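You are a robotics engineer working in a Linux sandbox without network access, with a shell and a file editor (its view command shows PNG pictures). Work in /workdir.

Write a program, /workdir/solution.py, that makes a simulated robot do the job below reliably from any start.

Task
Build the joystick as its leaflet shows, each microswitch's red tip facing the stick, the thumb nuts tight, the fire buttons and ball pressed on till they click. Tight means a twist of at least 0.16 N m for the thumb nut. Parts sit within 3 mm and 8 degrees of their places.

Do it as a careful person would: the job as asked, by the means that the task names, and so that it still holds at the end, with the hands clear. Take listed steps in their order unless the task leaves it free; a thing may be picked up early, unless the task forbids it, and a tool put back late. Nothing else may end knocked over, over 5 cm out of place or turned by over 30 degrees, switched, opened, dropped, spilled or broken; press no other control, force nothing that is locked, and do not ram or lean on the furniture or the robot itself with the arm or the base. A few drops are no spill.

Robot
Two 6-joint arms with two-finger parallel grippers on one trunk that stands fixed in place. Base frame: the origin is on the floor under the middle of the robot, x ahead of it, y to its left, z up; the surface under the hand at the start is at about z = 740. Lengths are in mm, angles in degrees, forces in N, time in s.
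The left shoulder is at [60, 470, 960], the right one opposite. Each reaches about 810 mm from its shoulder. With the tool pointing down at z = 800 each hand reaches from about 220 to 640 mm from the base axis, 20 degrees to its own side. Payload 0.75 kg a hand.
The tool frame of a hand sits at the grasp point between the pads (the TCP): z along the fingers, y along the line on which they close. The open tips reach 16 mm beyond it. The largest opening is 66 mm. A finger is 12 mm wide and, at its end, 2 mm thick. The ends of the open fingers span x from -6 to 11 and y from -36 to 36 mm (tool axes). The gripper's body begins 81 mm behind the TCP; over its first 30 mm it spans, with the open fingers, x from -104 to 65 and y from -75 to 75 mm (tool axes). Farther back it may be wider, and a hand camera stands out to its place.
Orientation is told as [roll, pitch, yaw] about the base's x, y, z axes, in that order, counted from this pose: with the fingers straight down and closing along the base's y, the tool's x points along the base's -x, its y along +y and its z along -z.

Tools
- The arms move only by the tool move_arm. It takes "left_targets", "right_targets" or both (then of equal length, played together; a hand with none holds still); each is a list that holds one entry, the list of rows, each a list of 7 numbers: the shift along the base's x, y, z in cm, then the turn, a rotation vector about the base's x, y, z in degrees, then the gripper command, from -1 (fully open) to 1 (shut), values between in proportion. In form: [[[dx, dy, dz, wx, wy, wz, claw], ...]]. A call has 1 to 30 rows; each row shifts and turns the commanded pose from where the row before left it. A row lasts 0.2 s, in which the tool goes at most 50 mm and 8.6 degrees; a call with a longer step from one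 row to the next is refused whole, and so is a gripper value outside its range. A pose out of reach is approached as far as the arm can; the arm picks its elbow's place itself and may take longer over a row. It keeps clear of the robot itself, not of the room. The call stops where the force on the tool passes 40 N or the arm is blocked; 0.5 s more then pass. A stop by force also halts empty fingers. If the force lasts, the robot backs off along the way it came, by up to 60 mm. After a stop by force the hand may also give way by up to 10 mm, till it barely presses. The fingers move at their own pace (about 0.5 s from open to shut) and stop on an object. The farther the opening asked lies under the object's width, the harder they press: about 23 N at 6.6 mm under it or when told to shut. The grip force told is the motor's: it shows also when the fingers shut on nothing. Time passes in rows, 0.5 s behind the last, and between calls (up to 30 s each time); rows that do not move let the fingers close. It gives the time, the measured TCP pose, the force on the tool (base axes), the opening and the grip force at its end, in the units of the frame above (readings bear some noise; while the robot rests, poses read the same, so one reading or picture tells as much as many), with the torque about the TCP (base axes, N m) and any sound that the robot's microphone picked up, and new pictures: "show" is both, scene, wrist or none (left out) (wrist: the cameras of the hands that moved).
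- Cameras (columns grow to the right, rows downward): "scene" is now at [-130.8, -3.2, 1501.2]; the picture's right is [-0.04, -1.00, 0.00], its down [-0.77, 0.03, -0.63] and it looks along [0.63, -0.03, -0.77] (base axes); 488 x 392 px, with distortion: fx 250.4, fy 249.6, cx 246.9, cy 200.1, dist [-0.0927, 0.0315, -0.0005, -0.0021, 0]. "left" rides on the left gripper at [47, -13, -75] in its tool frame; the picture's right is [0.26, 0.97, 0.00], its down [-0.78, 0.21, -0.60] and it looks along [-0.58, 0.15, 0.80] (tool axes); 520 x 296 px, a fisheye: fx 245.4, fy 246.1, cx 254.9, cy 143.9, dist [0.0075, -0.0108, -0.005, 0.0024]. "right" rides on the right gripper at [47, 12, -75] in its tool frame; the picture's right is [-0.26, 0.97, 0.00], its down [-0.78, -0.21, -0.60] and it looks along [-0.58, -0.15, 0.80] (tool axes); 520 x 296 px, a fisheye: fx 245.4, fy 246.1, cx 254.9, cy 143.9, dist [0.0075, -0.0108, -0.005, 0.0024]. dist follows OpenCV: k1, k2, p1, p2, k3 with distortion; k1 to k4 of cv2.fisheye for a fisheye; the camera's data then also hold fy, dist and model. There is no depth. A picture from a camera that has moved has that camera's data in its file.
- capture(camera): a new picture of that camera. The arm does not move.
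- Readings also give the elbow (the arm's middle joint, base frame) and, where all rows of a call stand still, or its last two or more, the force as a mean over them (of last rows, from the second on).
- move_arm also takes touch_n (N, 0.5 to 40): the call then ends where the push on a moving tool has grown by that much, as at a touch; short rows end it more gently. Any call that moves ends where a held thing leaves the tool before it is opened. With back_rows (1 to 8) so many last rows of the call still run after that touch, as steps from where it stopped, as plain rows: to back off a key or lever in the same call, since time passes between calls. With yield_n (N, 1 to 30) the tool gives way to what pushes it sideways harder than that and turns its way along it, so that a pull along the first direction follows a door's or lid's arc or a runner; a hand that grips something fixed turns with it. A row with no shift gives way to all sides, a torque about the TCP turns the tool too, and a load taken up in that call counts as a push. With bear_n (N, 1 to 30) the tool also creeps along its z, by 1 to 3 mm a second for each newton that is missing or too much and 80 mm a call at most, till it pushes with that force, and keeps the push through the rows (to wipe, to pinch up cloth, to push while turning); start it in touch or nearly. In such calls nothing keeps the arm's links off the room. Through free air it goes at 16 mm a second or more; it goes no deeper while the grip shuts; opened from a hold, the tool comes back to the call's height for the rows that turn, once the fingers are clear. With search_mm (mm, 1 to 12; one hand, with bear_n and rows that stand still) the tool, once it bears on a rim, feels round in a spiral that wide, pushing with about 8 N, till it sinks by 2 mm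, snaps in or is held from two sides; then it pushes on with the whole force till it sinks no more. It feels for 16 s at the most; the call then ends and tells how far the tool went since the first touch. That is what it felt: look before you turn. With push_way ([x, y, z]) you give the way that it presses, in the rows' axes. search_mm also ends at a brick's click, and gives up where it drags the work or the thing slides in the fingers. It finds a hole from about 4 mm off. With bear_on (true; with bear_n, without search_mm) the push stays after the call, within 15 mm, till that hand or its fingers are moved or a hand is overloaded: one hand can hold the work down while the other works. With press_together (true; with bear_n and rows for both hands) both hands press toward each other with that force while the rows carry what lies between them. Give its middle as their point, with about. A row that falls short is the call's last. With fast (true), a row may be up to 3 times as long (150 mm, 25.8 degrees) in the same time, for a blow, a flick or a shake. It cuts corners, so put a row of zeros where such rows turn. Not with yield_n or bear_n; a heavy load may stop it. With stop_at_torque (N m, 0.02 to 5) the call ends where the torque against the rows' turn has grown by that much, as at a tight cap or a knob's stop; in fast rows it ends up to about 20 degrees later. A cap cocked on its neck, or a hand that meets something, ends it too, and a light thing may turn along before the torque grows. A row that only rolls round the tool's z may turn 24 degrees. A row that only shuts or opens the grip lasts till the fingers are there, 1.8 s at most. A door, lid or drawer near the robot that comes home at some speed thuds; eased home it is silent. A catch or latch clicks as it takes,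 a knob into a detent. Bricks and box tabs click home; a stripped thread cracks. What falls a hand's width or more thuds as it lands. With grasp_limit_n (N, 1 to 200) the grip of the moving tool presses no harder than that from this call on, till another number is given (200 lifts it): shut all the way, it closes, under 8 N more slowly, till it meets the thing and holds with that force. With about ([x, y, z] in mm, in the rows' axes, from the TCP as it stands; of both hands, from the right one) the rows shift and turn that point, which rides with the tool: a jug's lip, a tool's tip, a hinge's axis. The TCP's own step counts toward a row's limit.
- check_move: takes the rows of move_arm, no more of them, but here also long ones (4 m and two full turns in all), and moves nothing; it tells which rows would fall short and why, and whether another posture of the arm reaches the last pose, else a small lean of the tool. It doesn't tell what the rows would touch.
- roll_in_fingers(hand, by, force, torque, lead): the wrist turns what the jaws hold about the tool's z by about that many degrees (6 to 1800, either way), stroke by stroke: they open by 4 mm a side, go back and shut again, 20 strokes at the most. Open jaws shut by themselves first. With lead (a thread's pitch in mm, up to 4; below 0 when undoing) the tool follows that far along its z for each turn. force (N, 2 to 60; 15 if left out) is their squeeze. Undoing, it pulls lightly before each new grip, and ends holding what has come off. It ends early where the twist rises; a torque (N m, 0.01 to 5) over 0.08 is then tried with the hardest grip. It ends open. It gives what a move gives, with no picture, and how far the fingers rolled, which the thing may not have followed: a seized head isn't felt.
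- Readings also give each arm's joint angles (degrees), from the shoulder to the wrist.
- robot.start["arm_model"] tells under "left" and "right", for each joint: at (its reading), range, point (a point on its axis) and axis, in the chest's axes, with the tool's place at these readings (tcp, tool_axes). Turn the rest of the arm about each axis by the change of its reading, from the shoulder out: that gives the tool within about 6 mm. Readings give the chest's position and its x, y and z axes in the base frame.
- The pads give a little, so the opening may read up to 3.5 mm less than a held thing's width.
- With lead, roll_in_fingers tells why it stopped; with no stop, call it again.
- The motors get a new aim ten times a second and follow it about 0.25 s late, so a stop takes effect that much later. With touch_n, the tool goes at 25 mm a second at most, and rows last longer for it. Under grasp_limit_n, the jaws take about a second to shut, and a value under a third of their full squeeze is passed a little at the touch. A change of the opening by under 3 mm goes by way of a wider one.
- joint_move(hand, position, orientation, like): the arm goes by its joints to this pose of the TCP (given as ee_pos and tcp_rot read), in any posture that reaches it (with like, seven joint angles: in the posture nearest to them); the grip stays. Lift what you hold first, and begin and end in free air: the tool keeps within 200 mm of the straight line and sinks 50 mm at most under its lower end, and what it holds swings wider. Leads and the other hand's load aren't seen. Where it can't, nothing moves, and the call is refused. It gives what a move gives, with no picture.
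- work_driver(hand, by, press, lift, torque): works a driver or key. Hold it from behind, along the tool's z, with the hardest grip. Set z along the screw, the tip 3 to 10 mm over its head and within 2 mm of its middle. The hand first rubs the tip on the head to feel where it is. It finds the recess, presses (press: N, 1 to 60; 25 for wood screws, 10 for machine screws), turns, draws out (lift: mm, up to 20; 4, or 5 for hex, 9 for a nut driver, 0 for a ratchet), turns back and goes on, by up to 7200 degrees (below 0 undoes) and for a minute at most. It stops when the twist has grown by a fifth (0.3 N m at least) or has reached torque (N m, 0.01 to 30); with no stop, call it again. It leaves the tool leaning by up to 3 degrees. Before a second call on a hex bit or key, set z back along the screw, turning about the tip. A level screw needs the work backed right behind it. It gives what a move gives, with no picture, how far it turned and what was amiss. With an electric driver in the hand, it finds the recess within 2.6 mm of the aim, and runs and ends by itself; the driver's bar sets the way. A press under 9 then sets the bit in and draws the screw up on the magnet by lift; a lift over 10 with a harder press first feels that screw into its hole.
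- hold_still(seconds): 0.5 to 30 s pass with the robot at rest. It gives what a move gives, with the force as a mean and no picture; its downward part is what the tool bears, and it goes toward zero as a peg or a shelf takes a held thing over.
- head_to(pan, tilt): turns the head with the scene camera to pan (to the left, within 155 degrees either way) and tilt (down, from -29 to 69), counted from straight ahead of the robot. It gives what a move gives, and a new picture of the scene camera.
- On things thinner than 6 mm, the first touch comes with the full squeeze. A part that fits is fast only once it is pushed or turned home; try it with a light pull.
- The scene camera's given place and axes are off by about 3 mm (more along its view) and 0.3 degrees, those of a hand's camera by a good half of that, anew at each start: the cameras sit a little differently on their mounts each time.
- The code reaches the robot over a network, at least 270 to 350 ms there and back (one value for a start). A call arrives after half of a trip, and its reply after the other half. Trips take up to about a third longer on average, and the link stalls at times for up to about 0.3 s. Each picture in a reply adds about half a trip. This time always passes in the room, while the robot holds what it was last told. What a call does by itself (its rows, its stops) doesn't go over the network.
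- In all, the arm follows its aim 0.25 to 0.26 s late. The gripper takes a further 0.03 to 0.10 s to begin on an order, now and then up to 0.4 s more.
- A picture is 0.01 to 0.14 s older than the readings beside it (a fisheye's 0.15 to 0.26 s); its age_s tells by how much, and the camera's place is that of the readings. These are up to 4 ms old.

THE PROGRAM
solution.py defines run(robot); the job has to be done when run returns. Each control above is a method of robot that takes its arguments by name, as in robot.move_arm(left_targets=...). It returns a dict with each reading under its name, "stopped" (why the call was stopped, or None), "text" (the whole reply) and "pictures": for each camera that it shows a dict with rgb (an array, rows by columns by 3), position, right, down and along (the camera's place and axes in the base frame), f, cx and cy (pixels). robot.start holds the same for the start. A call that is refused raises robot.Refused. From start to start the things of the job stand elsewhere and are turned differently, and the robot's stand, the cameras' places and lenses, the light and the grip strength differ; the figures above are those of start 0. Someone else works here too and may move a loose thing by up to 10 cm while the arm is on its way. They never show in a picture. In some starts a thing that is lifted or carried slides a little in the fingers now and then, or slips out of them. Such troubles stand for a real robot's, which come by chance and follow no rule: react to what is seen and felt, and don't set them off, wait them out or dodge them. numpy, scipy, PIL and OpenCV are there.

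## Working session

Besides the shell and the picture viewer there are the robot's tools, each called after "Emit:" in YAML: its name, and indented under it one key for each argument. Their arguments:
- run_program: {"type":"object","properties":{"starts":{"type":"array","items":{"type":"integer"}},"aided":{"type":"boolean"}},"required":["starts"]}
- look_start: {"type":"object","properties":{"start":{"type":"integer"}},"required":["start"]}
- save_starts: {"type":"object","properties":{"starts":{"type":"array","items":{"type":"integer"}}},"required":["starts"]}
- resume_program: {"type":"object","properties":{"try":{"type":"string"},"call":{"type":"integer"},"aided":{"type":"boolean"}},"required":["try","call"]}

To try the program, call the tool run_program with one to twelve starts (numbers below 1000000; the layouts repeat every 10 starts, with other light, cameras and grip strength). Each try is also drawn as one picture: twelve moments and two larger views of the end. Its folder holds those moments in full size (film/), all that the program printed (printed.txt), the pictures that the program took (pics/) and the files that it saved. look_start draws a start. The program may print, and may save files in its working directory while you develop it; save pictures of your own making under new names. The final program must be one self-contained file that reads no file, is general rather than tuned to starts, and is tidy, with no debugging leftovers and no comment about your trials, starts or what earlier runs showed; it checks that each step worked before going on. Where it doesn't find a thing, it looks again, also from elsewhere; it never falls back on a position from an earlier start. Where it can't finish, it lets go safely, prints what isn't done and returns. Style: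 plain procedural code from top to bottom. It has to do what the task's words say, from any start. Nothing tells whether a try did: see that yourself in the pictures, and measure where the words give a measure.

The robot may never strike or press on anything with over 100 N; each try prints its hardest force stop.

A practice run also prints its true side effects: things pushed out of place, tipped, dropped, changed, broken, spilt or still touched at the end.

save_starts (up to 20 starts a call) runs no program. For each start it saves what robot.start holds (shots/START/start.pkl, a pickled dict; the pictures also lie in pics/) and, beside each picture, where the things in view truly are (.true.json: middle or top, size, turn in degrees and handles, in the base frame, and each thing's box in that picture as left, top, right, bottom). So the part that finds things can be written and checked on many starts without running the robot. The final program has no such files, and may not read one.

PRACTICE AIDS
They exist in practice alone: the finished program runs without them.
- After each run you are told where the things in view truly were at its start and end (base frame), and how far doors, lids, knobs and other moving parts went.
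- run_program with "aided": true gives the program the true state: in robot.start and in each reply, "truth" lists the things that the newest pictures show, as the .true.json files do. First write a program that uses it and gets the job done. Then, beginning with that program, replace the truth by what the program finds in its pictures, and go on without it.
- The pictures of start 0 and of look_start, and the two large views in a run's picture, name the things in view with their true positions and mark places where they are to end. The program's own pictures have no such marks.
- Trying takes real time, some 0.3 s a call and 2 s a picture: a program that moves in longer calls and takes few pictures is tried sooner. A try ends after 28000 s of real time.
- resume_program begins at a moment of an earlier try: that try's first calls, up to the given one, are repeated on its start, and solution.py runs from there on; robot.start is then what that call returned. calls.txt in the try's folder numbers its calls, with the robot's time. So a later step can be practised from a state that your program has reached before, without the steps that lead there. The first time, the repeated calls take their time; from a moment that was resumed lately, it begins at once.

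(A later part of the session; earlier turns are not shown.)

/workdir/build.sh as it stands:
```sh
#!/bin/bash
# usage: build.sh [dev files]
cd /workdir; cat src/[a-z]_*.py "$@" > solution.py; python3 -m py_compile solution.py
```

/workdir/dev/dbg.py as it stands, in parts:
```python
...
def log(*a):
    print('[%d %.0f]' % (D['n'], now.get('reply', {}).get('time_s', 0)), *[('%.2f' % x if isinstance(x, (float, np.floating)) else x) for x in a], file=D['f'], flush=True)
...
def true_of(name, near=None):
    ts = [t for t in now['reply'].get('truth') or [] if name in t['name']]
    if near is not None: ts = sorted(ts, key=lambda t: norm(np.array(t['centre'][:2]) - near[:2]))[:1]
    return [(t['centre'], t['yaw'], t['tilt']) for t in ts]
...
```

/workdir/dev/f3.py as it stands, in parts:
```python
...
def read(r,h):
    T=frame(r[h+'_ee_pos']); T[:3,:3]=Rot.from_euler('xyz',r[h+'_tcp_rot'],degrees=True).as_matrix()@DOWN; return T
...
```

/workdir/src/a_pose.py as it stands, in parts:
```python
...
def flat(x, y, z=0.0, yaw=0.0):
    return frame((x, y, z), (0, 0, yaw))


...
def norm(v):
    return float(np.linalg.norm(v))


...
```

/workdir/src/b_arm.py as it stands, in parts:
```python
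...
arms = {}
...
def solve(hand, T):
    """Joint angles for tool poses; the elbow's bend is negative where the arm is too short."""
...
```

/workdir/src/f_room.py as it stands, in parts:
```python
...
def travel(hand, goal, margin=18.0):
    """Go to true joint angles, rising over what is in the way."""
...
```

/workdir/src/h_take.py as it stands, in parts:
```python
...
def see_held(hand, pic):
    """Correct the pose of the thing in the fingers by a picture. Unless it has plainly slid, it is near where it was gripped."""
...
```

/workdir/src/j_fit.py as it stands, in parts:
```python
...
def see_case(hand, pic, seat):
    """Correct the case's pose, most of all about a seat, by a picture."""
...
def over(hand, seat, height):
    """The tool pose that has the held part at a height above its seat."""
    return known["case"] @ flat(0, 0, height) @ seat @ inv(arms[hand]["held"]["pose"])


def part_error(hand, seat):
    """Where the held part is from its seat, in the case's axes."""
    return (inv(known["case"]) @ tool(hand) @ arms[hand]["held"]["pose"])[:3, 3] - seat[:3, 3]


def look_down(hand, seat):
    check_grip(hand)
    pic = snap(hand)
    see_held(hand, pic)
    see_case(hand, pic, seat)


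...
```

```bash
cd /workdir && cat src/g_plan.py src/h_take.py src/i_setup.py src/j_fit.py
```

```text
# --------------------------------------------------------------------------------- choosing a grip

def hold(width, low, bite, lean, yaws=(0,), places=((0, 0),), rolls=(0,), play=6.0):
    """A way to hold a thing: its width there, the height of the fingertips, how far behind them the grip's middle lies,
    how far the hand may lean while it fits the part (below 0: for carrying only), and the room beside each open finger."""
    return dict(width=width, low=low, bite=bite, lean=lean, yaws=yaws, places=places, rolls=rolls, opening=width + 2 * play)


HOLDS = dict(
    case=[hold(3, 14, 12, -1, (0, 180), ((0, 53.5), (0, -53.5)), (0, -9, 9, -18, 18), play=7)],
    bush=[hold(19.5, 7.5, 2, 0), hold(20, 3, 4, -1)],
    switch=[hold(16, 2.5, 3.5, 0, (90, 270), ((0, 3),)),
            hold(16, 2, 4, -1, (90, 270, 70, 110, 250, 290), ((0, 1),), (0, -8, 8), play=10),
            hold(35, 2, 4, -1, (0, 180), ((0, 3.5),))],
    shaft=[hold(8.3, 50, 9, 40)],
    gate=[hold(30, -0.5, 3, 32, rolls=(0, -9, 9, -18, 18))],
    cover=[hold(43, 5.5, 4, 40, range(0, 360, 15), ((STICK, 0),))],
    nut=[hold(24, 5.5, 4.5, 0)],
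    button=[hold(21.2, 23.5, 3, 24), hold(29, 13, 7, -1)],
    washer=[hold(17.2, 4, 3.5, 24)],
    ball=[hold(35, 6.5, 8, 16)],
)
TURNS = {kind: np.array([flat(0, 0, 0, yaw) for yaw in range(0, 360, 15 if kind in ROUND else 180 if kind == "gate" else 360)])
         for kind in HOLDS}


def pick_options(hand, kind, T, way):
    """The grips of a way to hold a thing: each as a tool pose in the thing's frame, with the turned pose of the thing
    at which it is taken best, the cost of that, and the hand's lean."""
    grips, extra, leans = [], [], []
    for place, yaw, lean, roll in itertools.product(way["places"], way["yaws"], range(-40, 57, 8), way["rolls"]):
        G = flat(0, 0, 0, yaw) @ frame(turn=(0, -lean, 0)) @ frame(turn=(roll, 0, 0)) @ FINGERS_DOWN
        G[:3, 3] = np.r_[place, 0] - apply(G, np.array(TIP) - (0, 0, way["bite"]))
        tips = apply(G, [(x, y * (way["opening"] / 2 + 2), 16) for x in (-1.1, 9.5) for y in (0, -1, 1)])[:, 2]
        G[2, 3] += max(way["low"] - tips[[0, 3]].min(), TABLE + 1 - T[2, 3] - tips.min())
        grips.append(G)
        leans.append(abs(lean))
        extra.append((lean / 22) ** 2 + (roll / 9) ** 2 + 0.7 * HOLDS[kind].index(way) +
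                     (abs(np.cos(np.radians(yaw))) if kind == "cover" else 1.5 * (yaw % 90 > 0)))
    turned = T @ TURNS[kind]
    costs = pose_costs(hand, turned[:, None] @ grips, way["opening"], 7, 1, kind, np.array(extra))
    return np.array(grips), turned[costs.argmin(0)], costs.min(0), np.array(leans)


def seat_costs(hand, kind, seats, grips, extra=0.0):
    """The seats with all their turns, and the costs of fitting a part there with each grip."""
    turned = np.array([seat @ flat(0, 0, 0, yaw) for seat in seats for yaw in STEPS[kind]["turns"]])
    poses = known["case"] @ flat(0, 0, STEPS[kind]["release"]) @ turned[:, None] @ grips
    return turned, pose_costs(hand, poses, HOLDS[kind][0]["width"] + 1, 1.5, -2, kind, extra)


def plan_direct(kind, T, seats):
    """The cheapest way to take a part so that it can go straight to one of the seats."""
    plans, way = [], HOLDS[kind][0]
    for hand in HANDS:
        grips, turned, costs, leans = pick_options(hand, kind, T, way)
        total = seat_costs(hand, kind, seats, grips, np.where(leans <= way["lean"], costs, np.inf))[1].min(0)
        best = total.argmin()
        plans.append(dict(cost=total[best], hand=hand, kind=kind, way=way, at=turned[best], grip=grips[best]))
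    return min(plans, key=lambda plan: plan["cost"])


def upright_cost(hand, places):
    """The cost of the posture with the fingers straight down at places."""
    poses = np.tile(FINGERS_DOWN, (len(places), 1, 1))
    poses[:, :3, 3] = places
    return posture_cost(hand, solve(hand, poses) * [1, 1, 1, 1, 1, 0])


def free_places(kind, seats=(), reserved=None):
    """Poses at which a thing can be laid down, and how ill they suit a new, upright grip on it for one of the seats."""
    grid = np.mgrid[260:600:15, -300:301:15, TABLE + 4:TABLE + 5].reshape(3, -1).T
    cost = np.min([upright_cost(hand, grid) + (upright_cost(hand, (known["case"] @ seats)[:, :3, 3]).min() if len(seats) else 0)
                   for hand in HANDS], 0)
    room = room_at(grid, kind)
    if reserved is not None:
        room = np.minimum(room, distance(FOOTPRINT, apply(inv(reserved), grid)) - 25)
    size = np.abs(HULL[kind][:, :2]).max(0).min()
    cost = np.where(room > size + 20, np.minimum(cost, 30) + (np.maximum(size + 45 - room, 0) / 12) ** 2, np.inf)
    best = [i for i in np.argsort(cost)[:300] if np.isfinite(cost[i])]
    poses = np.array([flat(*grid[i, :2], TABLE, yaw) for i in best for yaw in range(0, 360, 20)]).reshape(-1, 4, 4)
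    outline = HULL[kind][cv2.convexHull(HULL[kind][:, :2].astype(np.float32), returnPoints=False)[:, 0]]
    outline = np.vstack([segment(a, b, 12)[0] for a, b in zip(outline, np.roll(outline, 1, 0))]) * (1, 1, 0) + (0, 0, 4)
    return poses, np.repeat(cost[best], 18) + np.where(room_at(spread(poses, outline), kind).min(-1, initial=99) > 15, 0, np.inf)


def plan_move(kind, T, places, place_costs):
    """The cheapest way to take a thing and lay it at one of several poses."""
    plans = [dict(cost=np.inf)]
    for hand, way in itertools.product(HANDS, HOLDS[kind] if len(places) else ()):
        grips, turned, costs, _ = pick_options(hand, kind, T, way)
        best = np.argsort(costs)[:16]
        extra = costs[best] + (place_costs + np.linalg.norm(places[:, :2, 3] - T[:2, 3], axis=1) / 300)[:, None]
        total = pose_costs(hand, places[:, None] @ grips[best], way["opening"], 10, 3, kind, extra)
        place, i = np.unravel_index(total.argmin(), total.shape)
        plans.append(dict(cost=total.min(), hand=hand, kind=kind, way=way, at=turned[best[i]], grip=grips[best[i]], to=places[place]))
    return min(plans, key=lambda plan: plan["cost"])


# Places for the case where both hands reach it from straight above, and how much each is disliked.
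STATIONS = [(flat(280 + dx, -15 + dy, TABLE, yaw + turn) @ flat(-STICK, 0), (dx / 15) ** 2 + (dy / 15) ** 2 + (turn / 15) ** 2 + 3 * (yaw > 0))
            for dx in (0, -8) for dy in (0, -12, 15) for yaw in (-90, 90) for turn in (0, -12, 12)]
FOOTPRINT = [block(0, 0, 92, 55, 0, 37, BLACK)]


# ------------------------------------------------------------------------ finding, taking, laying down

LARGE = ("case", "cover", "gate")
GOOD_FIT = dict(case=0.62, cover=0.4, gate=0.5, shaft=0.4, nut=0.45, button=0.5, washer=0.55, bush=0.6, switch=0.62, ball=0.6)


def lying_height(kind):
    return TABLE + GATE_HEIGHT * (kind == "gate" and not now["gate taken"])


def candidates(kind, near=(300, 0)):
    """Guesses at a thing's pose from the head camera's map: the likely ones first, among those the nearest to a place."""
    eye, guesses = now["scene"]["pose"][:3, 3], []
    middle = lying_height(kind) + HULL[kind][:, 2].max() / 2
    for blob in sorted(now["blobs"], key=lambda b: max(unlikeness(kind, b), 5) + norm(b["at"] - near) / 100):
        at = blob["at"] - (blob["at"] - eye[:2]) * (middle - TABLE - 6) / (eye[2] - TABLE)
        taken = [distance(FOOTPRINT, apply(inv(known["case"]), (*at, TABLE + 5))) < 8] if "case" in known and kind != "case" else []
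        if unlikeness(kind, blob) < 30 and not any(taken + [norm(at - T[:2, 3]) < 15 for T in guesses]):
            guesses.append(flat(*at, lying_height(kind), blob["yaw"]))
    return guesses[:6]


def nearest_hand(T):
    return min(HANDS, key=lambda hand: norm(T[:2, 3] - arms[hand]["shoulder"][:2]))


def examine(hand, kind, guess, heading=None, sure=False):
    """Look at a place from close by. Gives the thing's pose if it lies there. Views of the case also calibrate the arm."""
    pic = look_at(hand, guess[:3, 3] + 10 * UP, 1.45 if kind in LARGE else 1.1, heading)
    if kind in LARGE:
        yaws = [turn + flip for turn in ((-4, 0, 4) if sure else range(-10, 11, 4)) for flip in ((0,) if sure or kind == "gate" else (0, 180))]
    else:
        yaws = [0] if kind in ROUND else range(0, 360, 12)
    doubt = (10, 10, 10, 3, 3, 8) if kind == "case" else (8, 8, 0.5, 0.3, 0.3, 8)
    T, quality, information = locate(pic, kind, [guess @ flat(0, 0, 0, yaw) for yaw in yaws], 38, doubt)
    if quality < GOOD_FIT[kind]:
        return None
    if kind == "case":
        T = add_sighting(hand, pic, T, information, now["case moves"])
    if kind == "gate" and not now["gate taken"]:
        stand = SOLIDS["rest"] + moved(SOLIDS["shaft"], SHAFT_ON_REST) * (not now["shaft taken"])
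        T = max(T @ TURNS["gate"], key=lambda M: fit(pic, stand, M, (1, 1, 1, 0.5, 0.5, 1), (3, 2), [(SOLIDS["gate"], T)])[1])
        known["rest"] = T
    return flat(*T[:2, 3], guess[2, 3], yaw_of(T))


def find(kind, near=(300, 0)):
    """The pose of a thing: the patches that look like it are examined in turn."""
    for guess in candidates(kind, near):
        T = examine(nearest_hand(guess), kind, guess)
        if T is not None:
            return T
        park(nearest_hand(guess))
    raise Trouble(f"no {kind} is to be seen")


def study_case(hand, turns):
    """Calibrate an arm by views of the case from several sides."""
    out = known["case"][:2, 3] - arms[hand]["shoulder"][:2]
    seen = 0
    for turn in turns:
        T = examine(hand, "case", known["case"], np.degrees(np.arctan2(out[1], out[0])) + turn, sure=True)
        if T is not None:
            known["case"], seen = T, seen + 1
    park(hand)
    if seen < 2:
        raise Trouble("the case is not where it was")


def check_grip(hand):
    held = arms[hand]["held"]
    if not held["way"]["width"] - (9 if held["way"]["width"] == 35 and held["kind"] == "switch" else 4.5) < opening(hand) < held["way"]["opening"] - 3 or opening(hand) < 0.3:
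        raise Trouble(f"the {held['kind']} is not in the fingers")


def take(plan):
    """Check a thing's place from just above it, grip it and lift it."""
    hand, kind, way, T = plan["hand"], plan["kind"], plan["way"], plan["at"]
    for other in HANDS:
        if other != hand:
            park(other)
    arms[hand]["claw"] = claw_for(way["opening"] + 14)
    travel(hand, solve(hand, raised(T @ plan["grip"], 38 if kind in ("case", "ball") else 28)))
    seen, quality, _ = locate(snap(hand), kind, [T], 12, (4, 4, 0.4, 0.3, 0.3, 4), bodies(kind))
    if quality < 0.7 * GOOD_FIT[kind]:
        raise Trouble(f"the {kind} is not where it was")
    T = flat(*seen[:3, 3], yaw_of(T if kind in ROUND else seen))
    goal = T @ plan["grip"]
    arms[hand]["claw"] = claw_for(way["opening"])
    glide(hand, raised(goal, 26 if kind in ("case", "ball") else 16))
    settle(hand, raised(goal, 26 if kind in ("case", "ball") else 16), 1.5, tries=2)
    glide(hand, raised(goal, 0.5), pace=0.2)
    settle(hand, goal, 1.0, tries=2)
    missed = apply(inv(tool(hand)), apply(goal, TIP)) - TIP
    set_fingers(hand, 0)
    pose = frame(missed * (1, 0, 1)) @ inv(plan["grip"])
    arms[hand]["held"] = dict(kind=kind, way=way, pose=pose, gripped=pose)
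    check_grip(hand)
    now[kind + " taken"] = True
    if not glide(hand, raised(tool(hand), 22), pace=0.15):
        raise Trouble(f"the {kind} did not come up")
    check_grip(hand)


def see_held(hand, pic):
    """Correct the pose of the thing in the fingers by a picture. Unless it has plainly slid, it is near where it was gripped."""
    held = arms[hand]["held"]
    kind, others, pivot = held["kind"], bodies(held["kind"]), apply(inv(held["gripped"]), TIP)
    T, quality, _ = fit(pic, SOLIDS[kind], tool(hand) @ held["gripped"], (1.5, 1.5, 0.4, 0.7, 0.7, 1.5), (6, 4, 3, 2, 2), others, pivot)
    slid, better, _ = fit(pic, SOLIDS[kind], tool(hand) @ held["pose"], (3, 3, 2, 6, 6, 3), (10, 6, 4, 3, 2, 2), others, pivot)
    if max(quality, better) < 0.8 * GOOD_FIT[kind]:
        raise Trouble(f"the {kind} has slid in the fingers")
    if better > quality + 0.12:
        T, held["gripped"] = slid, inv(tool(hand)) @ slid
    held["pose"] = inv(tool(hand)) @ T


def let_go(hand, width, rise=30):
    set_fingers(hand, width)
    arms[hand]["held"] = None
    glide(hand, raised(tool(hand), rise), pace=0.3)


def lay_down(hand, place):
    """Lay the held thing on the table."""
    held = arms[hand]["held"]
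    travel(hand, solve(hand, raised(place, 15) @ inv(held["pose"])))
    check_grip(hand)
    goal = place @ inv(held["pose"])
    goal = raised(goal, max(0, TABLE + 1 - apply(goal, hand_points(held["way"]["opening"])[0])[:, 2].min()))
    glide(hand, raised(goal, -1), pace=0.1, free=False)
    let_go(hand, held["way"]["opening"])


# ------------------------------------------------------------------------------------- getting ready

def wake_up(robot):
    """Learn the arms, and where the cameras truly sit on the hands."""
    now.update({"robot": robot, "reply": robot.start, "case moves": 0, "gate taken": False, "shaft taken": False})
    for hand in HANDS:
        set_up_arm(hand)
        develop(hand)
    read_table()
    for hand in HANDS:
        travel(hand, solve(hand, flat(340, 230 * arms[hand]["side"], 890) @ FINGERS_DOWN))
        wide = snap(hand)
        set_fingers(hand, 26)
        fit_mount(hand, [wide, snap(hand)])
        park(hand)
    call("head_to", pan=0, tilt=52)


def get_bearings():
    """Map the table, and find the case and the parts rest anew if they are not where they were."""
    survey()
    if "case" not in known:
        now["case moves"] += 1
        known["case"] = find("case")
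        for hand in sorted(HANDS, key=lambda hand: hand != nearest_hand(known["case"])):
            study_case(hand, (70, -70, 0) if hand != nearest_hand(known["case"]) else (60, -60))
    if "rest" not in known and not now["gate taken"]:
        find("gate")
    for solids, T in bodies():
        explain(apply(T, hull_points(solids)))


def shift(kind, T, places, place_costs):
    """Carry a thing to the best of several places."""
    plan = plan_move(kind, T, places, place_costs)
    if not np.isfinite(plan["cost"]):
        raise Trouble(f"there is no way to move the {kind}")
    take(plan)
    lay_down(plan["hand"], plan["to"])
    return plan


def bring_case():
    """One move toward having the case where both hands reach it: clear that place, or carry the case. Tells whether it is there."""
    get_bearings()
    stations, costs = (np.array(column) for column in zip(*STATIONS))
    if any(norm(T[:2, 3] - known["case"][:2, 3]) < 10 and abs(wrap(yaw_of(T) - yaw_of(known["case"]))) < 8 for T in stations):
        return True
    cells = np.c_[np.argwhere(now["clutter"]) * now["view"]["cell"] + now["view"]["corner"], np.full(now["clutter"].sum(), TABLE + 5)]
    gaps = np.array([distance(FOOTPRINT, apply(inv(T), cells)) for T in stations])
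    blocked = (gaps < 22).sum(1) > 25
    best = (costs + 6 * blocked).argmin()
    if blocked[best]:
        spot = cells[gaps[best] < 22][:, :2]
        blob, kind = min(itertools.product(now["blobs"], ("bush", "switch", "nut", "button", "washer", "ball")),
                         key=lambda pair: unlikeness(pair[1], pair[0]) + np.linalg.norm(spot - pair[0]["at"], axis=1).min())
        T = find(kind, blob["at"])
        explain(apply(T, HULL[kind]))
        shift(kind, T, *free_places(kind, reserved=stations[best]))
        return False
    plan = shift("case", known["case"], stations[~blocked], costs[~blocked])
    now["case moves"] += 1
    known["case"] = plan["to"]
    for hand in sorted(HANDS, key=lambda hand: hand != plan["hand"]):
        study_case(hand, (-90, 0, 90, 160))
    return False


# ------------------------------------------------------------------------------------- fitting a part

def assembly():
    """The solids of the case and of what is built into it, as far as they can show."""
    solids = SOLIDS["case"] + [s for kind, seat in built for s in moved(SOLIDS[kind], seat)]
    return [s for s in solids if s["z"][1] > 36 or not is_built("cover")]


def see_case(hand, pic, seat):
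    """Correct the case's pose, most of all about a seat, by a picture."""
    held = arms[hand]["held"]
    others = [(SOLIDS[held["kind"]], tool(hand) @ held["pose"])] if held else []
    guess = flat(*known["case"][:2, 3], TABLE, yaw_of(known["case"]))
    T, quality, _ = fit(pic, assembly(), guess, (3, 3, 1.5, 0.4, 0.4, 2), (8, 5, 3, 2, 2), others, seat[:3, 3])
    if quality < 0.45:
        raise Trouble("the case is not where it was")
    known["case"] = T


def over(hand, seat, height):
    """The tool pose that has the held part at a height above its seat."""
    return known["case"] @ flat(0, 0, height) @ seat @ inv(arms[hand]["held"]["pose"])


def part_error(hand, seat):
    """Where the held part is from its seat, in the case's axes."""
    return (inv(known["case"]) @ tool(hand) @ arms[hand]["held"]["pose"])[:3, 3] - seat[:3, 3]


def look_down(hand, seat):
    check_grip(hand)
    pic = snap(hand)
    see_held(hand, pic)
    see_case(hand, pic, seat)


def swung(hand, q, drop):
    """Joint angles after the shoulder alone has lowered the tool. While the other joints rest, they cannot jerk it aside."""
    return q - np.eye(6)[1] * drop / jacobian(hand, q, TIP)[2, 1]


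def line_up(hand, goal):
    """Turn the wrist's joints till a swing of the shoulder would bring the held part to where it is in the goal pose."""
    held = arms[hand]["held"]
    point, size = held["pose"][:3, 3], np.abs(HULL[held["kind"]][:, :2]).max()
    for _ in range(8):
        T, q = tool(hand), joints(hand)
        error = np.r_[apply(goal, point) - apply(T, point), turn_of(goal @ inv(T))[2]]
        change = np.linalg.solve(jacobian(hand, q, point)[np.ix_([0, 1, 2, 5], [1, 3, 4, 5])], error)[1:]
        change *= np.abs(change) > [0.08, 0.07, np.inf if held["kind"] in ROUND else 0.1 + 8 / size]
        if not change.any():
            return
        step_to(hand, q + np.r_[0, 0, 0, change])


def height_of(hand, seat):
    return part_error(hand, seat)[2]


def sink(hand, seat, floor):
    """Lower the held part to a height over its seat, gently at first and faster while it follows. Tells how high it stays."""
    stride, stalls = 3.5, 0
    while stalls < 2 and height_of(hand, seat) > floor + 0.7:
        height = height_of(hand, seat)
        glide(hand, over(hand, seat, max(height - stride, floor - 2)), pace=0.15, free=False)
        stride, stalls = (min(2 * stride, 12), 0) if height - height_of(hand, seat) > 1.2 else (4.5, stalls + 1)
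    return height_of(hand, seat)


SPOTS = [(0, 0)] + [radius * spin(2, angle)[:2, 0] for radius, angles in ((0.4, (0, 180)), (0.8, (90, 270, 30, 210, 150, 330)),
                                                                          (1.4, (0, 180, 60, 240, 120, 300))) for angle in angles]


def enter(hand, seat, entry, depth):
    """Try spots about the seat's middle till the held part goes in by some depth."""
    for spot in SPOTS:
        step_to(hand, swung(hand, solve(hand, flat(*spot) @ over(hand, seat, entry)), -5.5), pace=0.2)
        look_down(hand, seat)
        if norm(part_error(hand, seat)[:2] - spot) > 5 or not 2 < height_of(hand, seat) - entry < 10:
            step_to(hand, swung(hand, solve(hand, flat(*spot) @ over(hand, seat, entry)), -5.5), pace=0.2)
        line_up(hand, flat(*spot) @ over(hand, seat, entry))
        for push in (2.5, 3.5):
            if height_of(hand, seat) > entry - 1.5:
                step_to(hand, swung(hand, joints(hand), height_of(hand, seat) - entry + push), pace=0.1, free=False)
        if height_of(hand, seat) < entry - 1.2 and sink(hand, seat, entry - depth - 1) < entry - depth:
            return
    raise Trouble(f"the {arms[hand]['held']['kind']} does not go in")
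```

```bash
cd /workdir && cat dev/dbg.py dev/x1.py dev/r5.py dev/r6.py dev/lg.sh dev/show.py dev/mv4.py dev/lib.py
```

```text
# ---- development wrapper
import pickle, time, os, traceback
np.set_printoptions(suppress=True, linewidth=200, precision=1)
D = dict(n=0, pics=0, f=open('log.txt', 'w') if os.path.basename(os.getcwd())[:1].isdigit() or True else None)
def log(*a):
    print('[%d %.0f]' % (D['n'], now.get('reply', {}).get('time_s', 0)), *[('%.2f' % x if isinstance(x, (float, np.floating)) else x) for x in a], file=D['f'], flush=True)
def pose6(T): return np.r_[T[:3, 3], tilt_of(T), yaw_of(T)]
_call = call
def call(name, **a):
    r = _call(name, **a); D['n'] += 1
    if r.get('stopped') or name not in ('move_arm', 'capture') or 'out of reach' in r['text'] or 'sound' in r['text'] or 'click' in r['text'] or len(a) > 2:
        log('  CALL', name, {k: v for k, v in a.items() if 'targets' not in k}, 'stopped:', r.get('stopped'), '|',
            ' ; '.join(l for l in r['text'].split('\n') if not any(l.startswith(p) for p in ('time_s', 'left_', 'right_', 'chest', 'head pan', 'left joints', 'right joints')))[:400])
    return r
_develop = develop
def develop(camera):
    p = _develop(camera); D['pics'] += 1; p['id'] = D['pics']; os.makedirs('dbg', exist_ok=True)
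    pickle.dump(dict({k: v for k, v in p.items() if k not in ('smooth',)}, camera=camera, truth=now['reply'].get('truth'), n=D['n'], bodies=bodies(),
                     mount=arms[camera]['mount'] if camera in HANDS else None, held=arms[camera]['held'] if camera in HANDS else None), open('dbg/p%03d.pkl' % p['id'], 'wb'))
    return p
_fit = fit
def fit(pic, solids, guess, doubt, *a, **k):
    t = time.process_time(); out = _fit(pic, solids, guess, doubt, *a, **k); kind = next((n for n, s in SOLIDS.items() if s is solids), 'several')
    log('  fit p%d' % pic['id'], kind, 'q', out[1], pose6(out[0]), 'moved', six(inv(guess) @ out[0]))
    pickle.dump(dict(id=pic['id'], kind=kind, solids=solids, guess=guess, T=out[0], q=out[1], doubt=doubt, a=a, k=k), open('dbg/fits.pkl', 'ab'))
    return out
def checkpoint(name):
    pickle.dump(dict(arms=arms, now={k: v for k, v in now.items() if k != 'robot'}, known=known, built=built, sightings=sightings, n=D['n']), open('cp_%s.pkl' % name, 'wb'))
    log('CHECKPOINT', name)
def restore(robot, path):
    s = pickle.load(open(path, 'rb')); arms.update(s['arms']); now.update(s['now'], robot=robot, reply=robot.start); known.update(s['known']); built[:] = s['built']; sightings[:] = s['sightings']; D['n'] = s['n']
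    now['scene']['id'] = 0
def true_of(name, near=None):
    ts = [t for t in now['reply'].get('truth') or [] if name in t['name']]
    if near is not None: ts = sorted(ts, key=lambda t: norm(np.array(t['centre'][:2]) - near[:2]))[:1]
    return [(t['centre'], t['yaw'], t['tilt']) for t in ts]
def _wrap(name, before=None, after=None):
    f = globals()[name]
    def g(*a, **k):
        if before: before(*a, **k)
        r = f(*a, **k)
        if after: after(r, *a, **k)
        return r
    globals()[name] = g
def _plan(p): return 'none' if 'hand' not in p else '%s %s cost %.1f tilt %.0f at %s q %s' % (p['hand'], p['kind'], p['cost'], 180-tilt_of(p['grip']), pose6(p['at']), solve(p['hand'], p['at'] @ p['grip']).round()) + (' to %s' % pose6(p['to']) if 'to' in p else '')
_wrap('take', lambda p: log('TAKE', _plan(p)), lambda r, p: log(' taken, width', opening(p['hand']), 'force', now['reply'][p['hand']+'_contact_force']))
_wrap('add_sighting', None, lambda r, h, *a, **k: log(' offset', h, arms[h]['offset'], pose6(r)))
_wrap('lay_down', lambda h, p: log('LAY', pose6(p)))
_wrap('settle', lambda h, g, *a, **k: D.update(e0=apply(tool(h), TIP)-apply(g, TIP), n0=D['n']), lambda r, h, g, *a, **k: log('  settle', D['e0'], '->', apply(tool(h), TIP)-apply(g, TIP), D['n']-D['n0']))
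_wrap('survey', lambda: log('SURVEY'))
_drive = drive
def drive(hand, commands, *a, **k):
    c0, q0, t0 = arms[hand]['command'].copy(), read_joints(hand), now['reply']['time_s']; ok = _drive(hand, commands, *a, **k)
    pickle.dump(dict(h=hand, c0=c0, q0=q0, cs=np.array(commands), c1=arms[hand]['command'].copy(), q=read_joints(hand), ok=ok, n=D['n'], t0=t0, t=now['reply']['time_s'], k=k,
                     f=now['reply'][hand+'_contact_force'], held=(arms[hand]['held'] or {}).get('kind')), open('moves.pkl', 'ab'))
    return ok
def force(h): return np.array(now['reply'][h+'_contact_force'])
def fetch(kind, seats):
    near = (300, 0)
    for _ in range(4):
        get_bearings()
        T = find(kind, near); explain(apply(T, HULL[kind]))
        plan = plan_direct(kind, T, seats)
        if plan['cost'] < 7: take(plan); return plan['hand']
        near = shift(kind, T, *free_places(kind, seats))['to'][:2, 3]
    raise Trouble('no plan')
def bring(kind, seats):
    hand = fetch(kind, seats); step = STEPS[kind]; held = arms[hand]['held']
    turned, costs = seat_costs(hand, kind, seats, inv(held['pose'])[None]); seat = turned[costs.argmin()]; log('SEAT', pose6(seat), costs.min())
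    travel(hand, solve(hand, over(hand, seat, step['clear']))); look_down(hand, seat)
    now['hand'], now['seat'], now['i'] = hand, seat, costs.argmin() // len(step['turns'])
    checkpoint('hover_%s%d' % (kind, sum(k == kind for k, _ in built)))
    return hand, seat
def _tool_axes(hand, e): return (inv(tool(hand))[:3, :3] @ known['case'][:3, :3] @ (e*(1, 1, 0)))[:2]
_wrap('line_up', lambda h, g: D.update(n0=D['n']), lambda r, h, g: log('  lined', part_error(h, now['seat']), D['n']-D['n0']))
_step_to = step_to
def step_to(hand, path, free=True, **k):
    q = read_joints(hand); r = _step_to(hand, path, free, **k)
    if not free and 'seat' in now and arms[hand]['held']: e = part_error(hand, now['seat']); log('   at', e, 'tool', _tool_axes(hand, e), 'F', force(hand).round(), 'dq', np.array2string(read_joints(hand)-q, precision=2))
    return r
def result(hand, kind, seat):
    pic = snap(hand); see_case(hand, pic, seat)
    T, q, _ = fit(pic, SOLIDS[kind], known['case'] @ seat, (2, 2, 3, 5, 5, 5), (6, 4, 3, 2, 2), bodies()); log('RESULT', kind, q, six(inv(known['case'] @ seat) @ T))
def plain(kind, seats):
    hand, seat = bring(kind, seats); step = STEPS[kind]
    enter(hand, seat, step['entry'], 2.3); log('IN'); sink(hand, seat, step['release']); del now['seat']
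    let_go(hand, opening(hand) + 3.2, 30); set_fingers(hand, 60); result(hand, kind, seat)
    built.append((kind, seats.pop(now['i']))); checkpoint('%s%d' % (kind, sum(k == kind for k, _ in built)))
def setup(robot):
    wake_up(robot)
    for i in range(5):
        if bring_case(): break
    log('case', pose6(known['case']), true_of('case')); checkpoint('ready')
def run(robot):
    try:
        setup(robot)
        for kind in ('bush', 'switch', 'shaft'):
            seats = list(STEPS[kind]['seats'])
            while seats: plain(kind, seats)
    except Exception as e: log(traceback.format_exc())
def screw(hand, seat):
    for i in range(4):
        r = call('roll_in_fingers', hand=hand, by=900, force=15, torque=0.2, lead=0.8); log('rolled', part_error(hand, seat), opening(hand), r['text'][:600] if i == 0 else '')
        lose_command(hand); arms[hand]['claw'] = claw_for(opening(hand)); snap(hand); log(true_of('case'), true_of('nut'))
def run(robot):
    try:
        restore(robot, '/workdir/runs/016_start3/cp_ready.pkl')
        plain('cover', list(STEPS['cover']['seats']))
        seats = list(STEPS['nut']['seats']); hand, seat = bring('nut', seats)
        enter(hand, seat, 10, 1.5); sink(hand, seat, 0); checkpoint('nut_on'); snap(hand); screw(hand, seat)
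    except Exception as e: log(traceback.format_exc())
#!/bin/bash
# lg.sh RUNPREFIX [from-call] [to-call]: log with only the best fit of each picture and kind
python3 - "$@" <<'P'
import sys,glob,re
d=sorted(glob.glob('/workdir/runs/'+sys.argv[1]+'*'))[0]; a=int(sys.argv[2]) if len(sys.argv)>2 else 0; b=int(sys.argv[3]) if len(sys.argv)>3 else 1e9
out=[]; n=0
for l in open(d+'/log.txt'):
    m=re.match(r'\[(\d+) ',l)
    if m: n=int(m.group(1))
    if not a<=n<=b: continue
    l=re.sub(r' +',' ',l.rstrip()).replace('[ ','[').replace(' ]',']').replace('-0. ','0 ').replace('. ',' ').replace('.]',']'); f=re.search(r'fit (p\d+ \w+) q ([\d.]+)',l)
    if f and out and f.group(1)+' ' in out[-1]:
        if float(f.group(2))>float(re.search(r' q ([\d.]+)',out[-1]).group(1)): out[-1]=l
    else: out.append(l)
print('\n'.join(x[:230] for x in out))
P
"""show.py RUN ids... : pictures with the last fit of each kind overlaid"""
from lib import *
import argparse,os
def load_pic(d,i):
    p=pickle.load(open(f'{d}/dbg/p{i:03d}.pkl','rb')); p['smooth']=cv2.GaussianBlur(p['rgb'].astype(np.float32),(0,0),.6); return p
def load_fits(d):
    out=[]
    if not os.path.exists(f'{d}/dbg/fits.pkl'): return out
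    f=open(f'{d}/dbg/fits.pkl','rb')
    while True:
        try: out.append(pickle.load(f))
        except EOFError: return out
def rundir(a): return sorted(glob.glob(f'/workdir/runs/{a}*'))[0]
if __name__=='__main__':
    a=argparse.ArgumentParser(); a.add_argument('d'); a.add_argument('n',nargs='+',type=int); a.add_argument('-s',type=float,default=1.3); a.add_argument('-c',type=int,default=3); a.add_argument('-r',default=None); a.add_argument('-raw',action='store_true'); a.add_argument('-both',action='store_true')
    a=a.parse_args(); d=rundir(a.d); F=load_fits(d); ims=[]
    for i in a.n:
        p=load_pic(d,i); best={}
        for f in F:
            if f['id']==i and (f['kind'] not in best or f['q']>best[f['kind']]['q']): best[f['kind']]=f
        for raw in ([True,False] if a.both else [a.raw]):
            im=overlay(p,[] if raw else [(f['solids'],f['T']) for f in best.values()],a.s,mask=False)
            if a.r: x0,y0,x1,y1=[int(int(v)*a.s) for v in a.r.split(',')]; im=im[y0:y1,x0:x1]
            if p['camera']!='scene': im=im[::-1,::-1].copy()
            cv2.putText(im,f"p{i} "+' '.join('%s %.2f'%(k,f['q']) for k,f in best.items()),(3,14),0,.5,(0,255,255),1); ims.append(im)
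    sheet(ims,min(a.c,len(ims)))
from mv import *
np.set_printoptions(precision=2,formatter={'float':lambda x:'%5.2f'%x})
a,b=int(sys.argv[2]),int(sys.argv[3])
for m in moves(rundir(sys.argv[1])):
    if a<=m['n']<=b:
        cs=np.vstack([m['c0'],m['cs']]); print(m['n'],'%4.1fs'%(m['t']-m['t0']),len(cs),'lag0',m['c0']-m['q0'],'dc',cs[-1]-cs[0],'dq',m['q']-m['q0'],m['q'][1:5].round())
import glob,pickle,json,sys
for f in sorted(glob.glob('/workdir/src/[a-z]_*.py')): exec(compile(open(f).read(),f,'exec'))
np.set_printoptions(suppress=True,linewidth=220,precision=2)
class Fake: pass
def load_start(s):
    Fake.start=pickle.load(open(f'/workdir/shots/{s}/start.pkl','rb')); now.update(robot=Fake,reply=Fake.start)
    for h in HANDS: set_up_arm(h)
def truth(s): return json.load(open(f'/workdir/shots/{s}/pics/000_scene.true.json'))['things']
def overlay(p,items,s=2,g=.7,mask=True):
    im=(255*(p['rgb'][:,:,::-1]/255.)**g).astype(np.uint8); im=cv2.resize(im,None,fx=s,fy=s,interpolation=cv2.INTER_CUBIC)
    if mask: cv2.drawContours(im,cv2.findContours(cv2.resize(p['free'],None,fx=s,fy=s,interpolation=cv2.INTER_NEAREST),cv2.RETR_LIST,cv2.CHAIN_APPROX_NONE)[0],-1,(255,0,0),1)
    for k,(solids,T) in enumerate(items):
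        e=visible_edges(p,solids,T,[it for j,it in enumerate(items) if j!=k],1.5)
        if e is None: continue
        for u in project(p,apply(T,e[0])): cv2.circle(im,tuple((((u+.5)*s-.5)*16).round().astype(int)),14,[(0,255,0),(255,0,255),(0,255,255),(255,255,0)][k%4],-1,cv2.LINE_AA,4)
    return im
def sheet(ims,c,path='/workdir/tmp/a.png'):
    h=max(i.shape[0] for i in ims); w=max(i.shape[1] for i in ims); ims=[cv2.copyMakeBorder(i,0,h-i.shape[0],0,w-i.shape[1],0) for i in ims]
    while len(ims)%c: ims.append(ims[0]*0)
    cv2.imwrite(path,np.vstack([np.hstack(ims[i:i+c]) for i in range(0,len(ims),c)]))
```

Emit:
resume_program:
  try: "016_start3"
  call: 61
  aided: true

```text
start 3: the program ran to its end; ended at 216 s after 14 calls; force stops 0; side effects: js cover is still touched; picture: runs/019_start3/film.png
truly, at the start (base frame, mm): joystick case middle [364.0, -24.0, 765.0], turned 123.0 degrees; centring bush middle [587.0, 78.0, 746.0], turned 170.0 degrees; microswitch middle [702.0, 300.0, 745.0], turned 24.0 degrees; microswitch middle [377.0, 155.0, 745.0], turned 82.0 degrees; microswitch middle [401.0, 231.0, 745.0], turned -179.0 degrees; microswitch middle [475.0, 304.0, 745.0], turned 56.0 degrees; stick shaft middle [536.0, 191.0, 788.0], turned -65.0 degrees; gate plate middle [500.0, 174.0, 761.0], turned -65.0 degrees; joystick cover middle [653.0, -160.0, 747.0], turned -88.0 degrees; dust washer middle [519.0, 36.0, 745.0], turned 33.0 degrees; thumb nut middle [578.0, -335.0, 747.0], turned 5.0 degrees; fire button middle [447.0, -415.0, 754.0], turned -102.0 degrees; thumb nut middle [666.0, -326.0, 747.0], turned 146.0 degrees; fire button middle [516.0, -48.0, 754.0], turned 130.0 degrees; ball top middle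 [362.0, -205.0, 756.0], turned -72.0 degrees; parts rest middle [516.0, 181.0, 749.0], turned -65.0 degrees
truly, at the end (base frame, mm): joystick case middle [284.0, -27.0, 765.0], turned -89.0 degrees; microswitch middle [702.0, 300.0, 745.0], turned 24.0 degrees; microswitch middle [377.0, 155.0, 745.0], turned 82.0 degrees; microswitch middle [401.0, 231.0, 745.0], turned -179.0 degrees; microswitch middle [475.0, 304.0, 745.0], turned 56.0 degrees; stick shaft middle [536.0, 191.0, 788.0], turned -65.0 degrees; gate plate middle [500.0, 174.0, 761.0], turned -65.0 degrees; joystick cover middle [285.0, -27.0, 843.0], turned -89.0 degrees; dust washer middle [519.0, 36.0, 745.0], turned 33.0 degrees; thumb nut middle [578.0, -335.0, 747.0], turned 5.0 degrees; fire button middle [516.0, -48.0, 754.0], turned 130.0 degrees; ball top middle [362.0, -205.0, 756.0], turned -72.0 degrees; parts rest middle [516.0, 181.0, 749.0], turned -65.0 degrees
```

```bash
cd /workdir && dev/lg.sh 019 && cd dev && ls ../runs/019_start3/dbg && python3 show.py 019 4 5 -s 1.5 -c 2
```

```text
[61 178] SURVEY
[64 185] fit p2 cover q 0.65 [650.2 -168.7 739.4 0.3 -88] moved [0.5 0 -0.6 0.2 -0.2 2.1]
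[64 185] TAKE right cover cost 3.6 tilt 24 at [650.2 -168.7 740 0 -88] q [30 -14 32 -7 49 -163]
[67 197] fit p3 cover q 0.64 [650.9 -168.3 739.2 0.3 -88.1] moved [0 -0.5 -0.8 0.2 -0.3 -0.1]
[70 202] settle [0.8 1.5 2] -> [0.7 -0.6 1.2] 2
[71 204] settle [-0.3 -0.3 -0.2] -> [-0.3 -0.3 -0.2] 0
[73 208] taken, width 41.80 force [23.8, 13.9, -7.6]
[73 208] SEAT [0 0 37 0 0] 0.00
[75 216] fit p4 cover q 0.62 [283.6 -31.1 834.2 0.4 -89.4] moved [0.1 -0.7 -0.8 0.7 -0.1 -0.1]
[75 216] fit p4 several q 0.00 [284.1 -31 740 0 -89.6] moved [0 0 0 0 0 0]
[75 216] Traceback (most recent call last):
 File "solution.py", line 1414, in run
 plain('cover', list(STEPS['cover']['seats']))
 ~~~~~^^^^^^^^^^^^^^^^^^^^^^^^^^^^^^^^^^^^^^^^
 File "solution.py", line 1398, in plain
 hand, seat = bring(kind, seats); step = STEPS[kind]
 ~~~~~^^^^^^^^^^^^^
 File "solution.py", line 1383, in bring
 travel(hand, solve(hand, over(hand, seat, step['clear']))); look_down(hand, seat)
 ~~~~~~~~~^^^^^^^^^^^^
 File "solution.py", line 1258, in look_down
 see_case(hand, pic, seat)
 ~~~~~~~~^^^^^^^^^^^^^^^^^
 File "solution.py", line 1240, in see_case
 raise Trouble("the case is not where it was")
<run_path>.Trouble: the case is not where it was

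fits.pkl
p001.pkl
p002.pkl
p003.pkl
p004.pklTraceback (most recent call last):
  File "/workdir/dev/show.py", line 18, in <module>
    p=load_pic(d,i); best={}
  File "/workdir/dev/show.py", line 5, in load_pic
    p=pickle.load(open(f'{d}/dbg/p{i:03d}.pkl','rb')); p['smooth']=cv2.GaussianBlur(p['rgb'].astype(np.float32),(0,0),.6); return p
                  ~~~~^^^^^^^^^^^^^^^^^^^^^^^^^^^^^^
FileNotFoundError: [Errno 2] No such file or directory: '/workdir/runs/019_start3/dbg/p005.pkl'
```

```bash
cd /workdir/dev && python3 show.py 019 3 4 -s 1.5 -c 2
```

```text
(no output)
```

View /workdir/tmp/a.png

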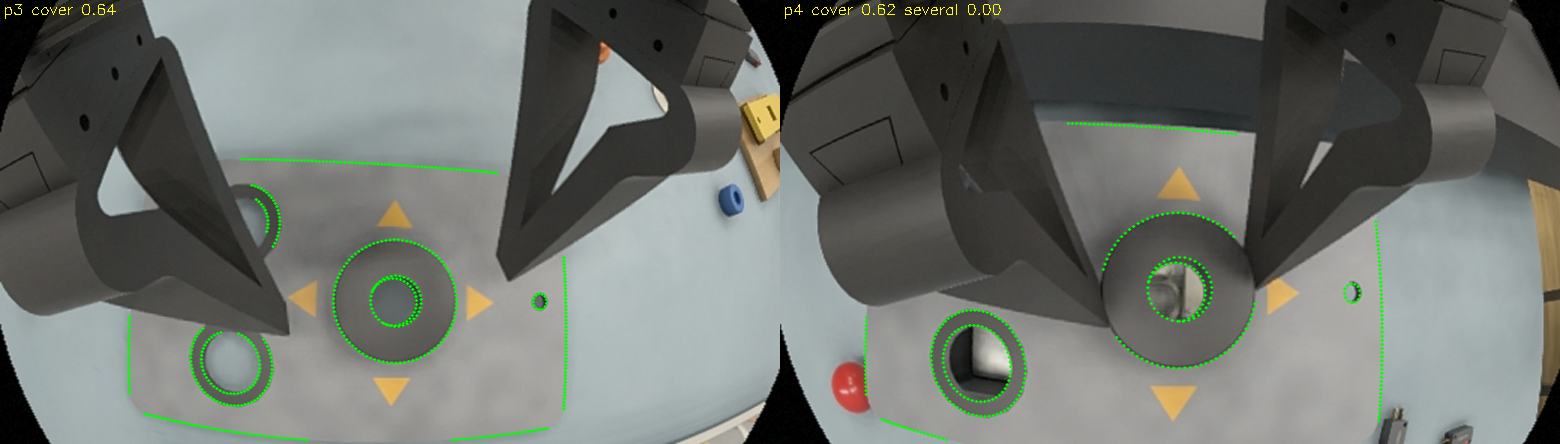

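```bash
cd /workdir && python3 - <<'P'
import re
s=open('src/j_fit.py').read()
s=s.replace('''    see_held(hand, pic)
    see_case(hand, pic, seat)
''','''    see_held(hand, pic)
    if arms[hand]["held"]["kind"] != "cover" or norm(part_error(hand, seat)[:2]) > 60:
        see_case(hand, pic, seat)
''')
open('src/j_fit.py','w').write(s)
s=open('dev/x1.py').read()
s=s.replace('''    travel(hand, solve(hand, over(hand, seat, step['clear']))); look_down(hand, seat)
''','''    if kind == 'cover':
        for d in ((100, 0), (0, 100), (0, -100), (120, 0)):
            try: travel(hand, solve(hand, over(hand, flat(*d) @ seat, step['clear']))); look_down(hand, seat)
            except Trouble as e: log(e)
    travel(hand, solve(hand, over(hand, seat, step['clear']))); look_down(hand, seat); log(true_of('case'), true_of('cover'), part_error(hand, seat))
''')
open('dev/x1.py','w').write(s)
P
./build.sh dev/dbg.py dev/x1.py dev/r6.py
```

```text
(no output)
```

Emit:
resume_program:
  try: "016_start3"
  call: 61
  aided: true

```text
start 3: the program ran to its end; ended at 456 s after 178 calls; force stops 0; side effects: js cover is still touched; picture: runs/020_start3/film.png
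truly, at the start (base frame, mm): joystick case middle [364.0, -24.0, 765.0], turned 123.0 degrees; centring bush middle [587.0, 78.0, 746.0], turned 170.0 degrees; microswitch middle [702.0, 300.0, 745.0], turned 24.0 degrees; microswitch middle [377.0, 155.0, 745.0], turned 82.0 degrees; microswitch middle [401.0, 231.0, 745.0], turned -179.0 degrees; microswitch middle [475.0, 304.0, 745.0], turned 56.0 degrees; stick shaft middle [536.0, 191.0, 788.0], turned -65.0 degrees; gate plate middle [500.0, 174.0, 761.0], turned -65.0 degrees; joystick cover middle [653.0, -160.0, 747.0], turned -88.0 degrees; dust washer middle [519.0, 36.0, 745.0], turned 33.0 degrees; thumb nut middle [578.0, -335.0, 747.0], turned 5.0 degrees; fire button middle [447.0, -415.0, 754.0], turned -102.0 degrees; thumb nut middle [666.0, -326.0, 747.0], turned 146.0 degrees; fire button middle [516.0, -48.0, 754.0], turned 130.0 degrees; ball top middle [362.0, -205.0, 756.0], turned -72.0 degrees; parts rest middle [516.0, 181.0, 749.0], turned -65.0 degrees
truly, at the end (base frame, mm): joystick case middle [284.0, -27.0, 765.0], turned -89.0 degrees; microswitch middle [702.0, 300.0, 745.0], turned 24.0 degrees; microswitch middle [377.0, 155.0, 745.0], turned 82.0 degrees; microswitch middle [401.0, 231.0, 745.0], turned -179.0 degrees; microswitch middle [475.0, 304.0, 745.0], turned 56.0 degrees; stick shaft middle [536.0, 191.0, 788.0], turned -65.0 degrees; gate plate middle [500.0, 174.0, 761.0], turned -65.0 degrees; joystick cover middle [283.0, -26.0, 797.0], turned -89.0 degrees; dust washer middle [519.0, 36.0, 745.0], turned 33.0 degrees; thumb nut middle [578.0, -335.0, 747.0], turned 5.0 degrees; fire button middle [516.0, -48.0, 754.0], turned 130.0 degrees; ball top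 middle [362.0, -205.0, 756.0], turned -72.0 degrees; parts rest middle [516.0, 181.0, 749.0], turned -65.0 degrees
```

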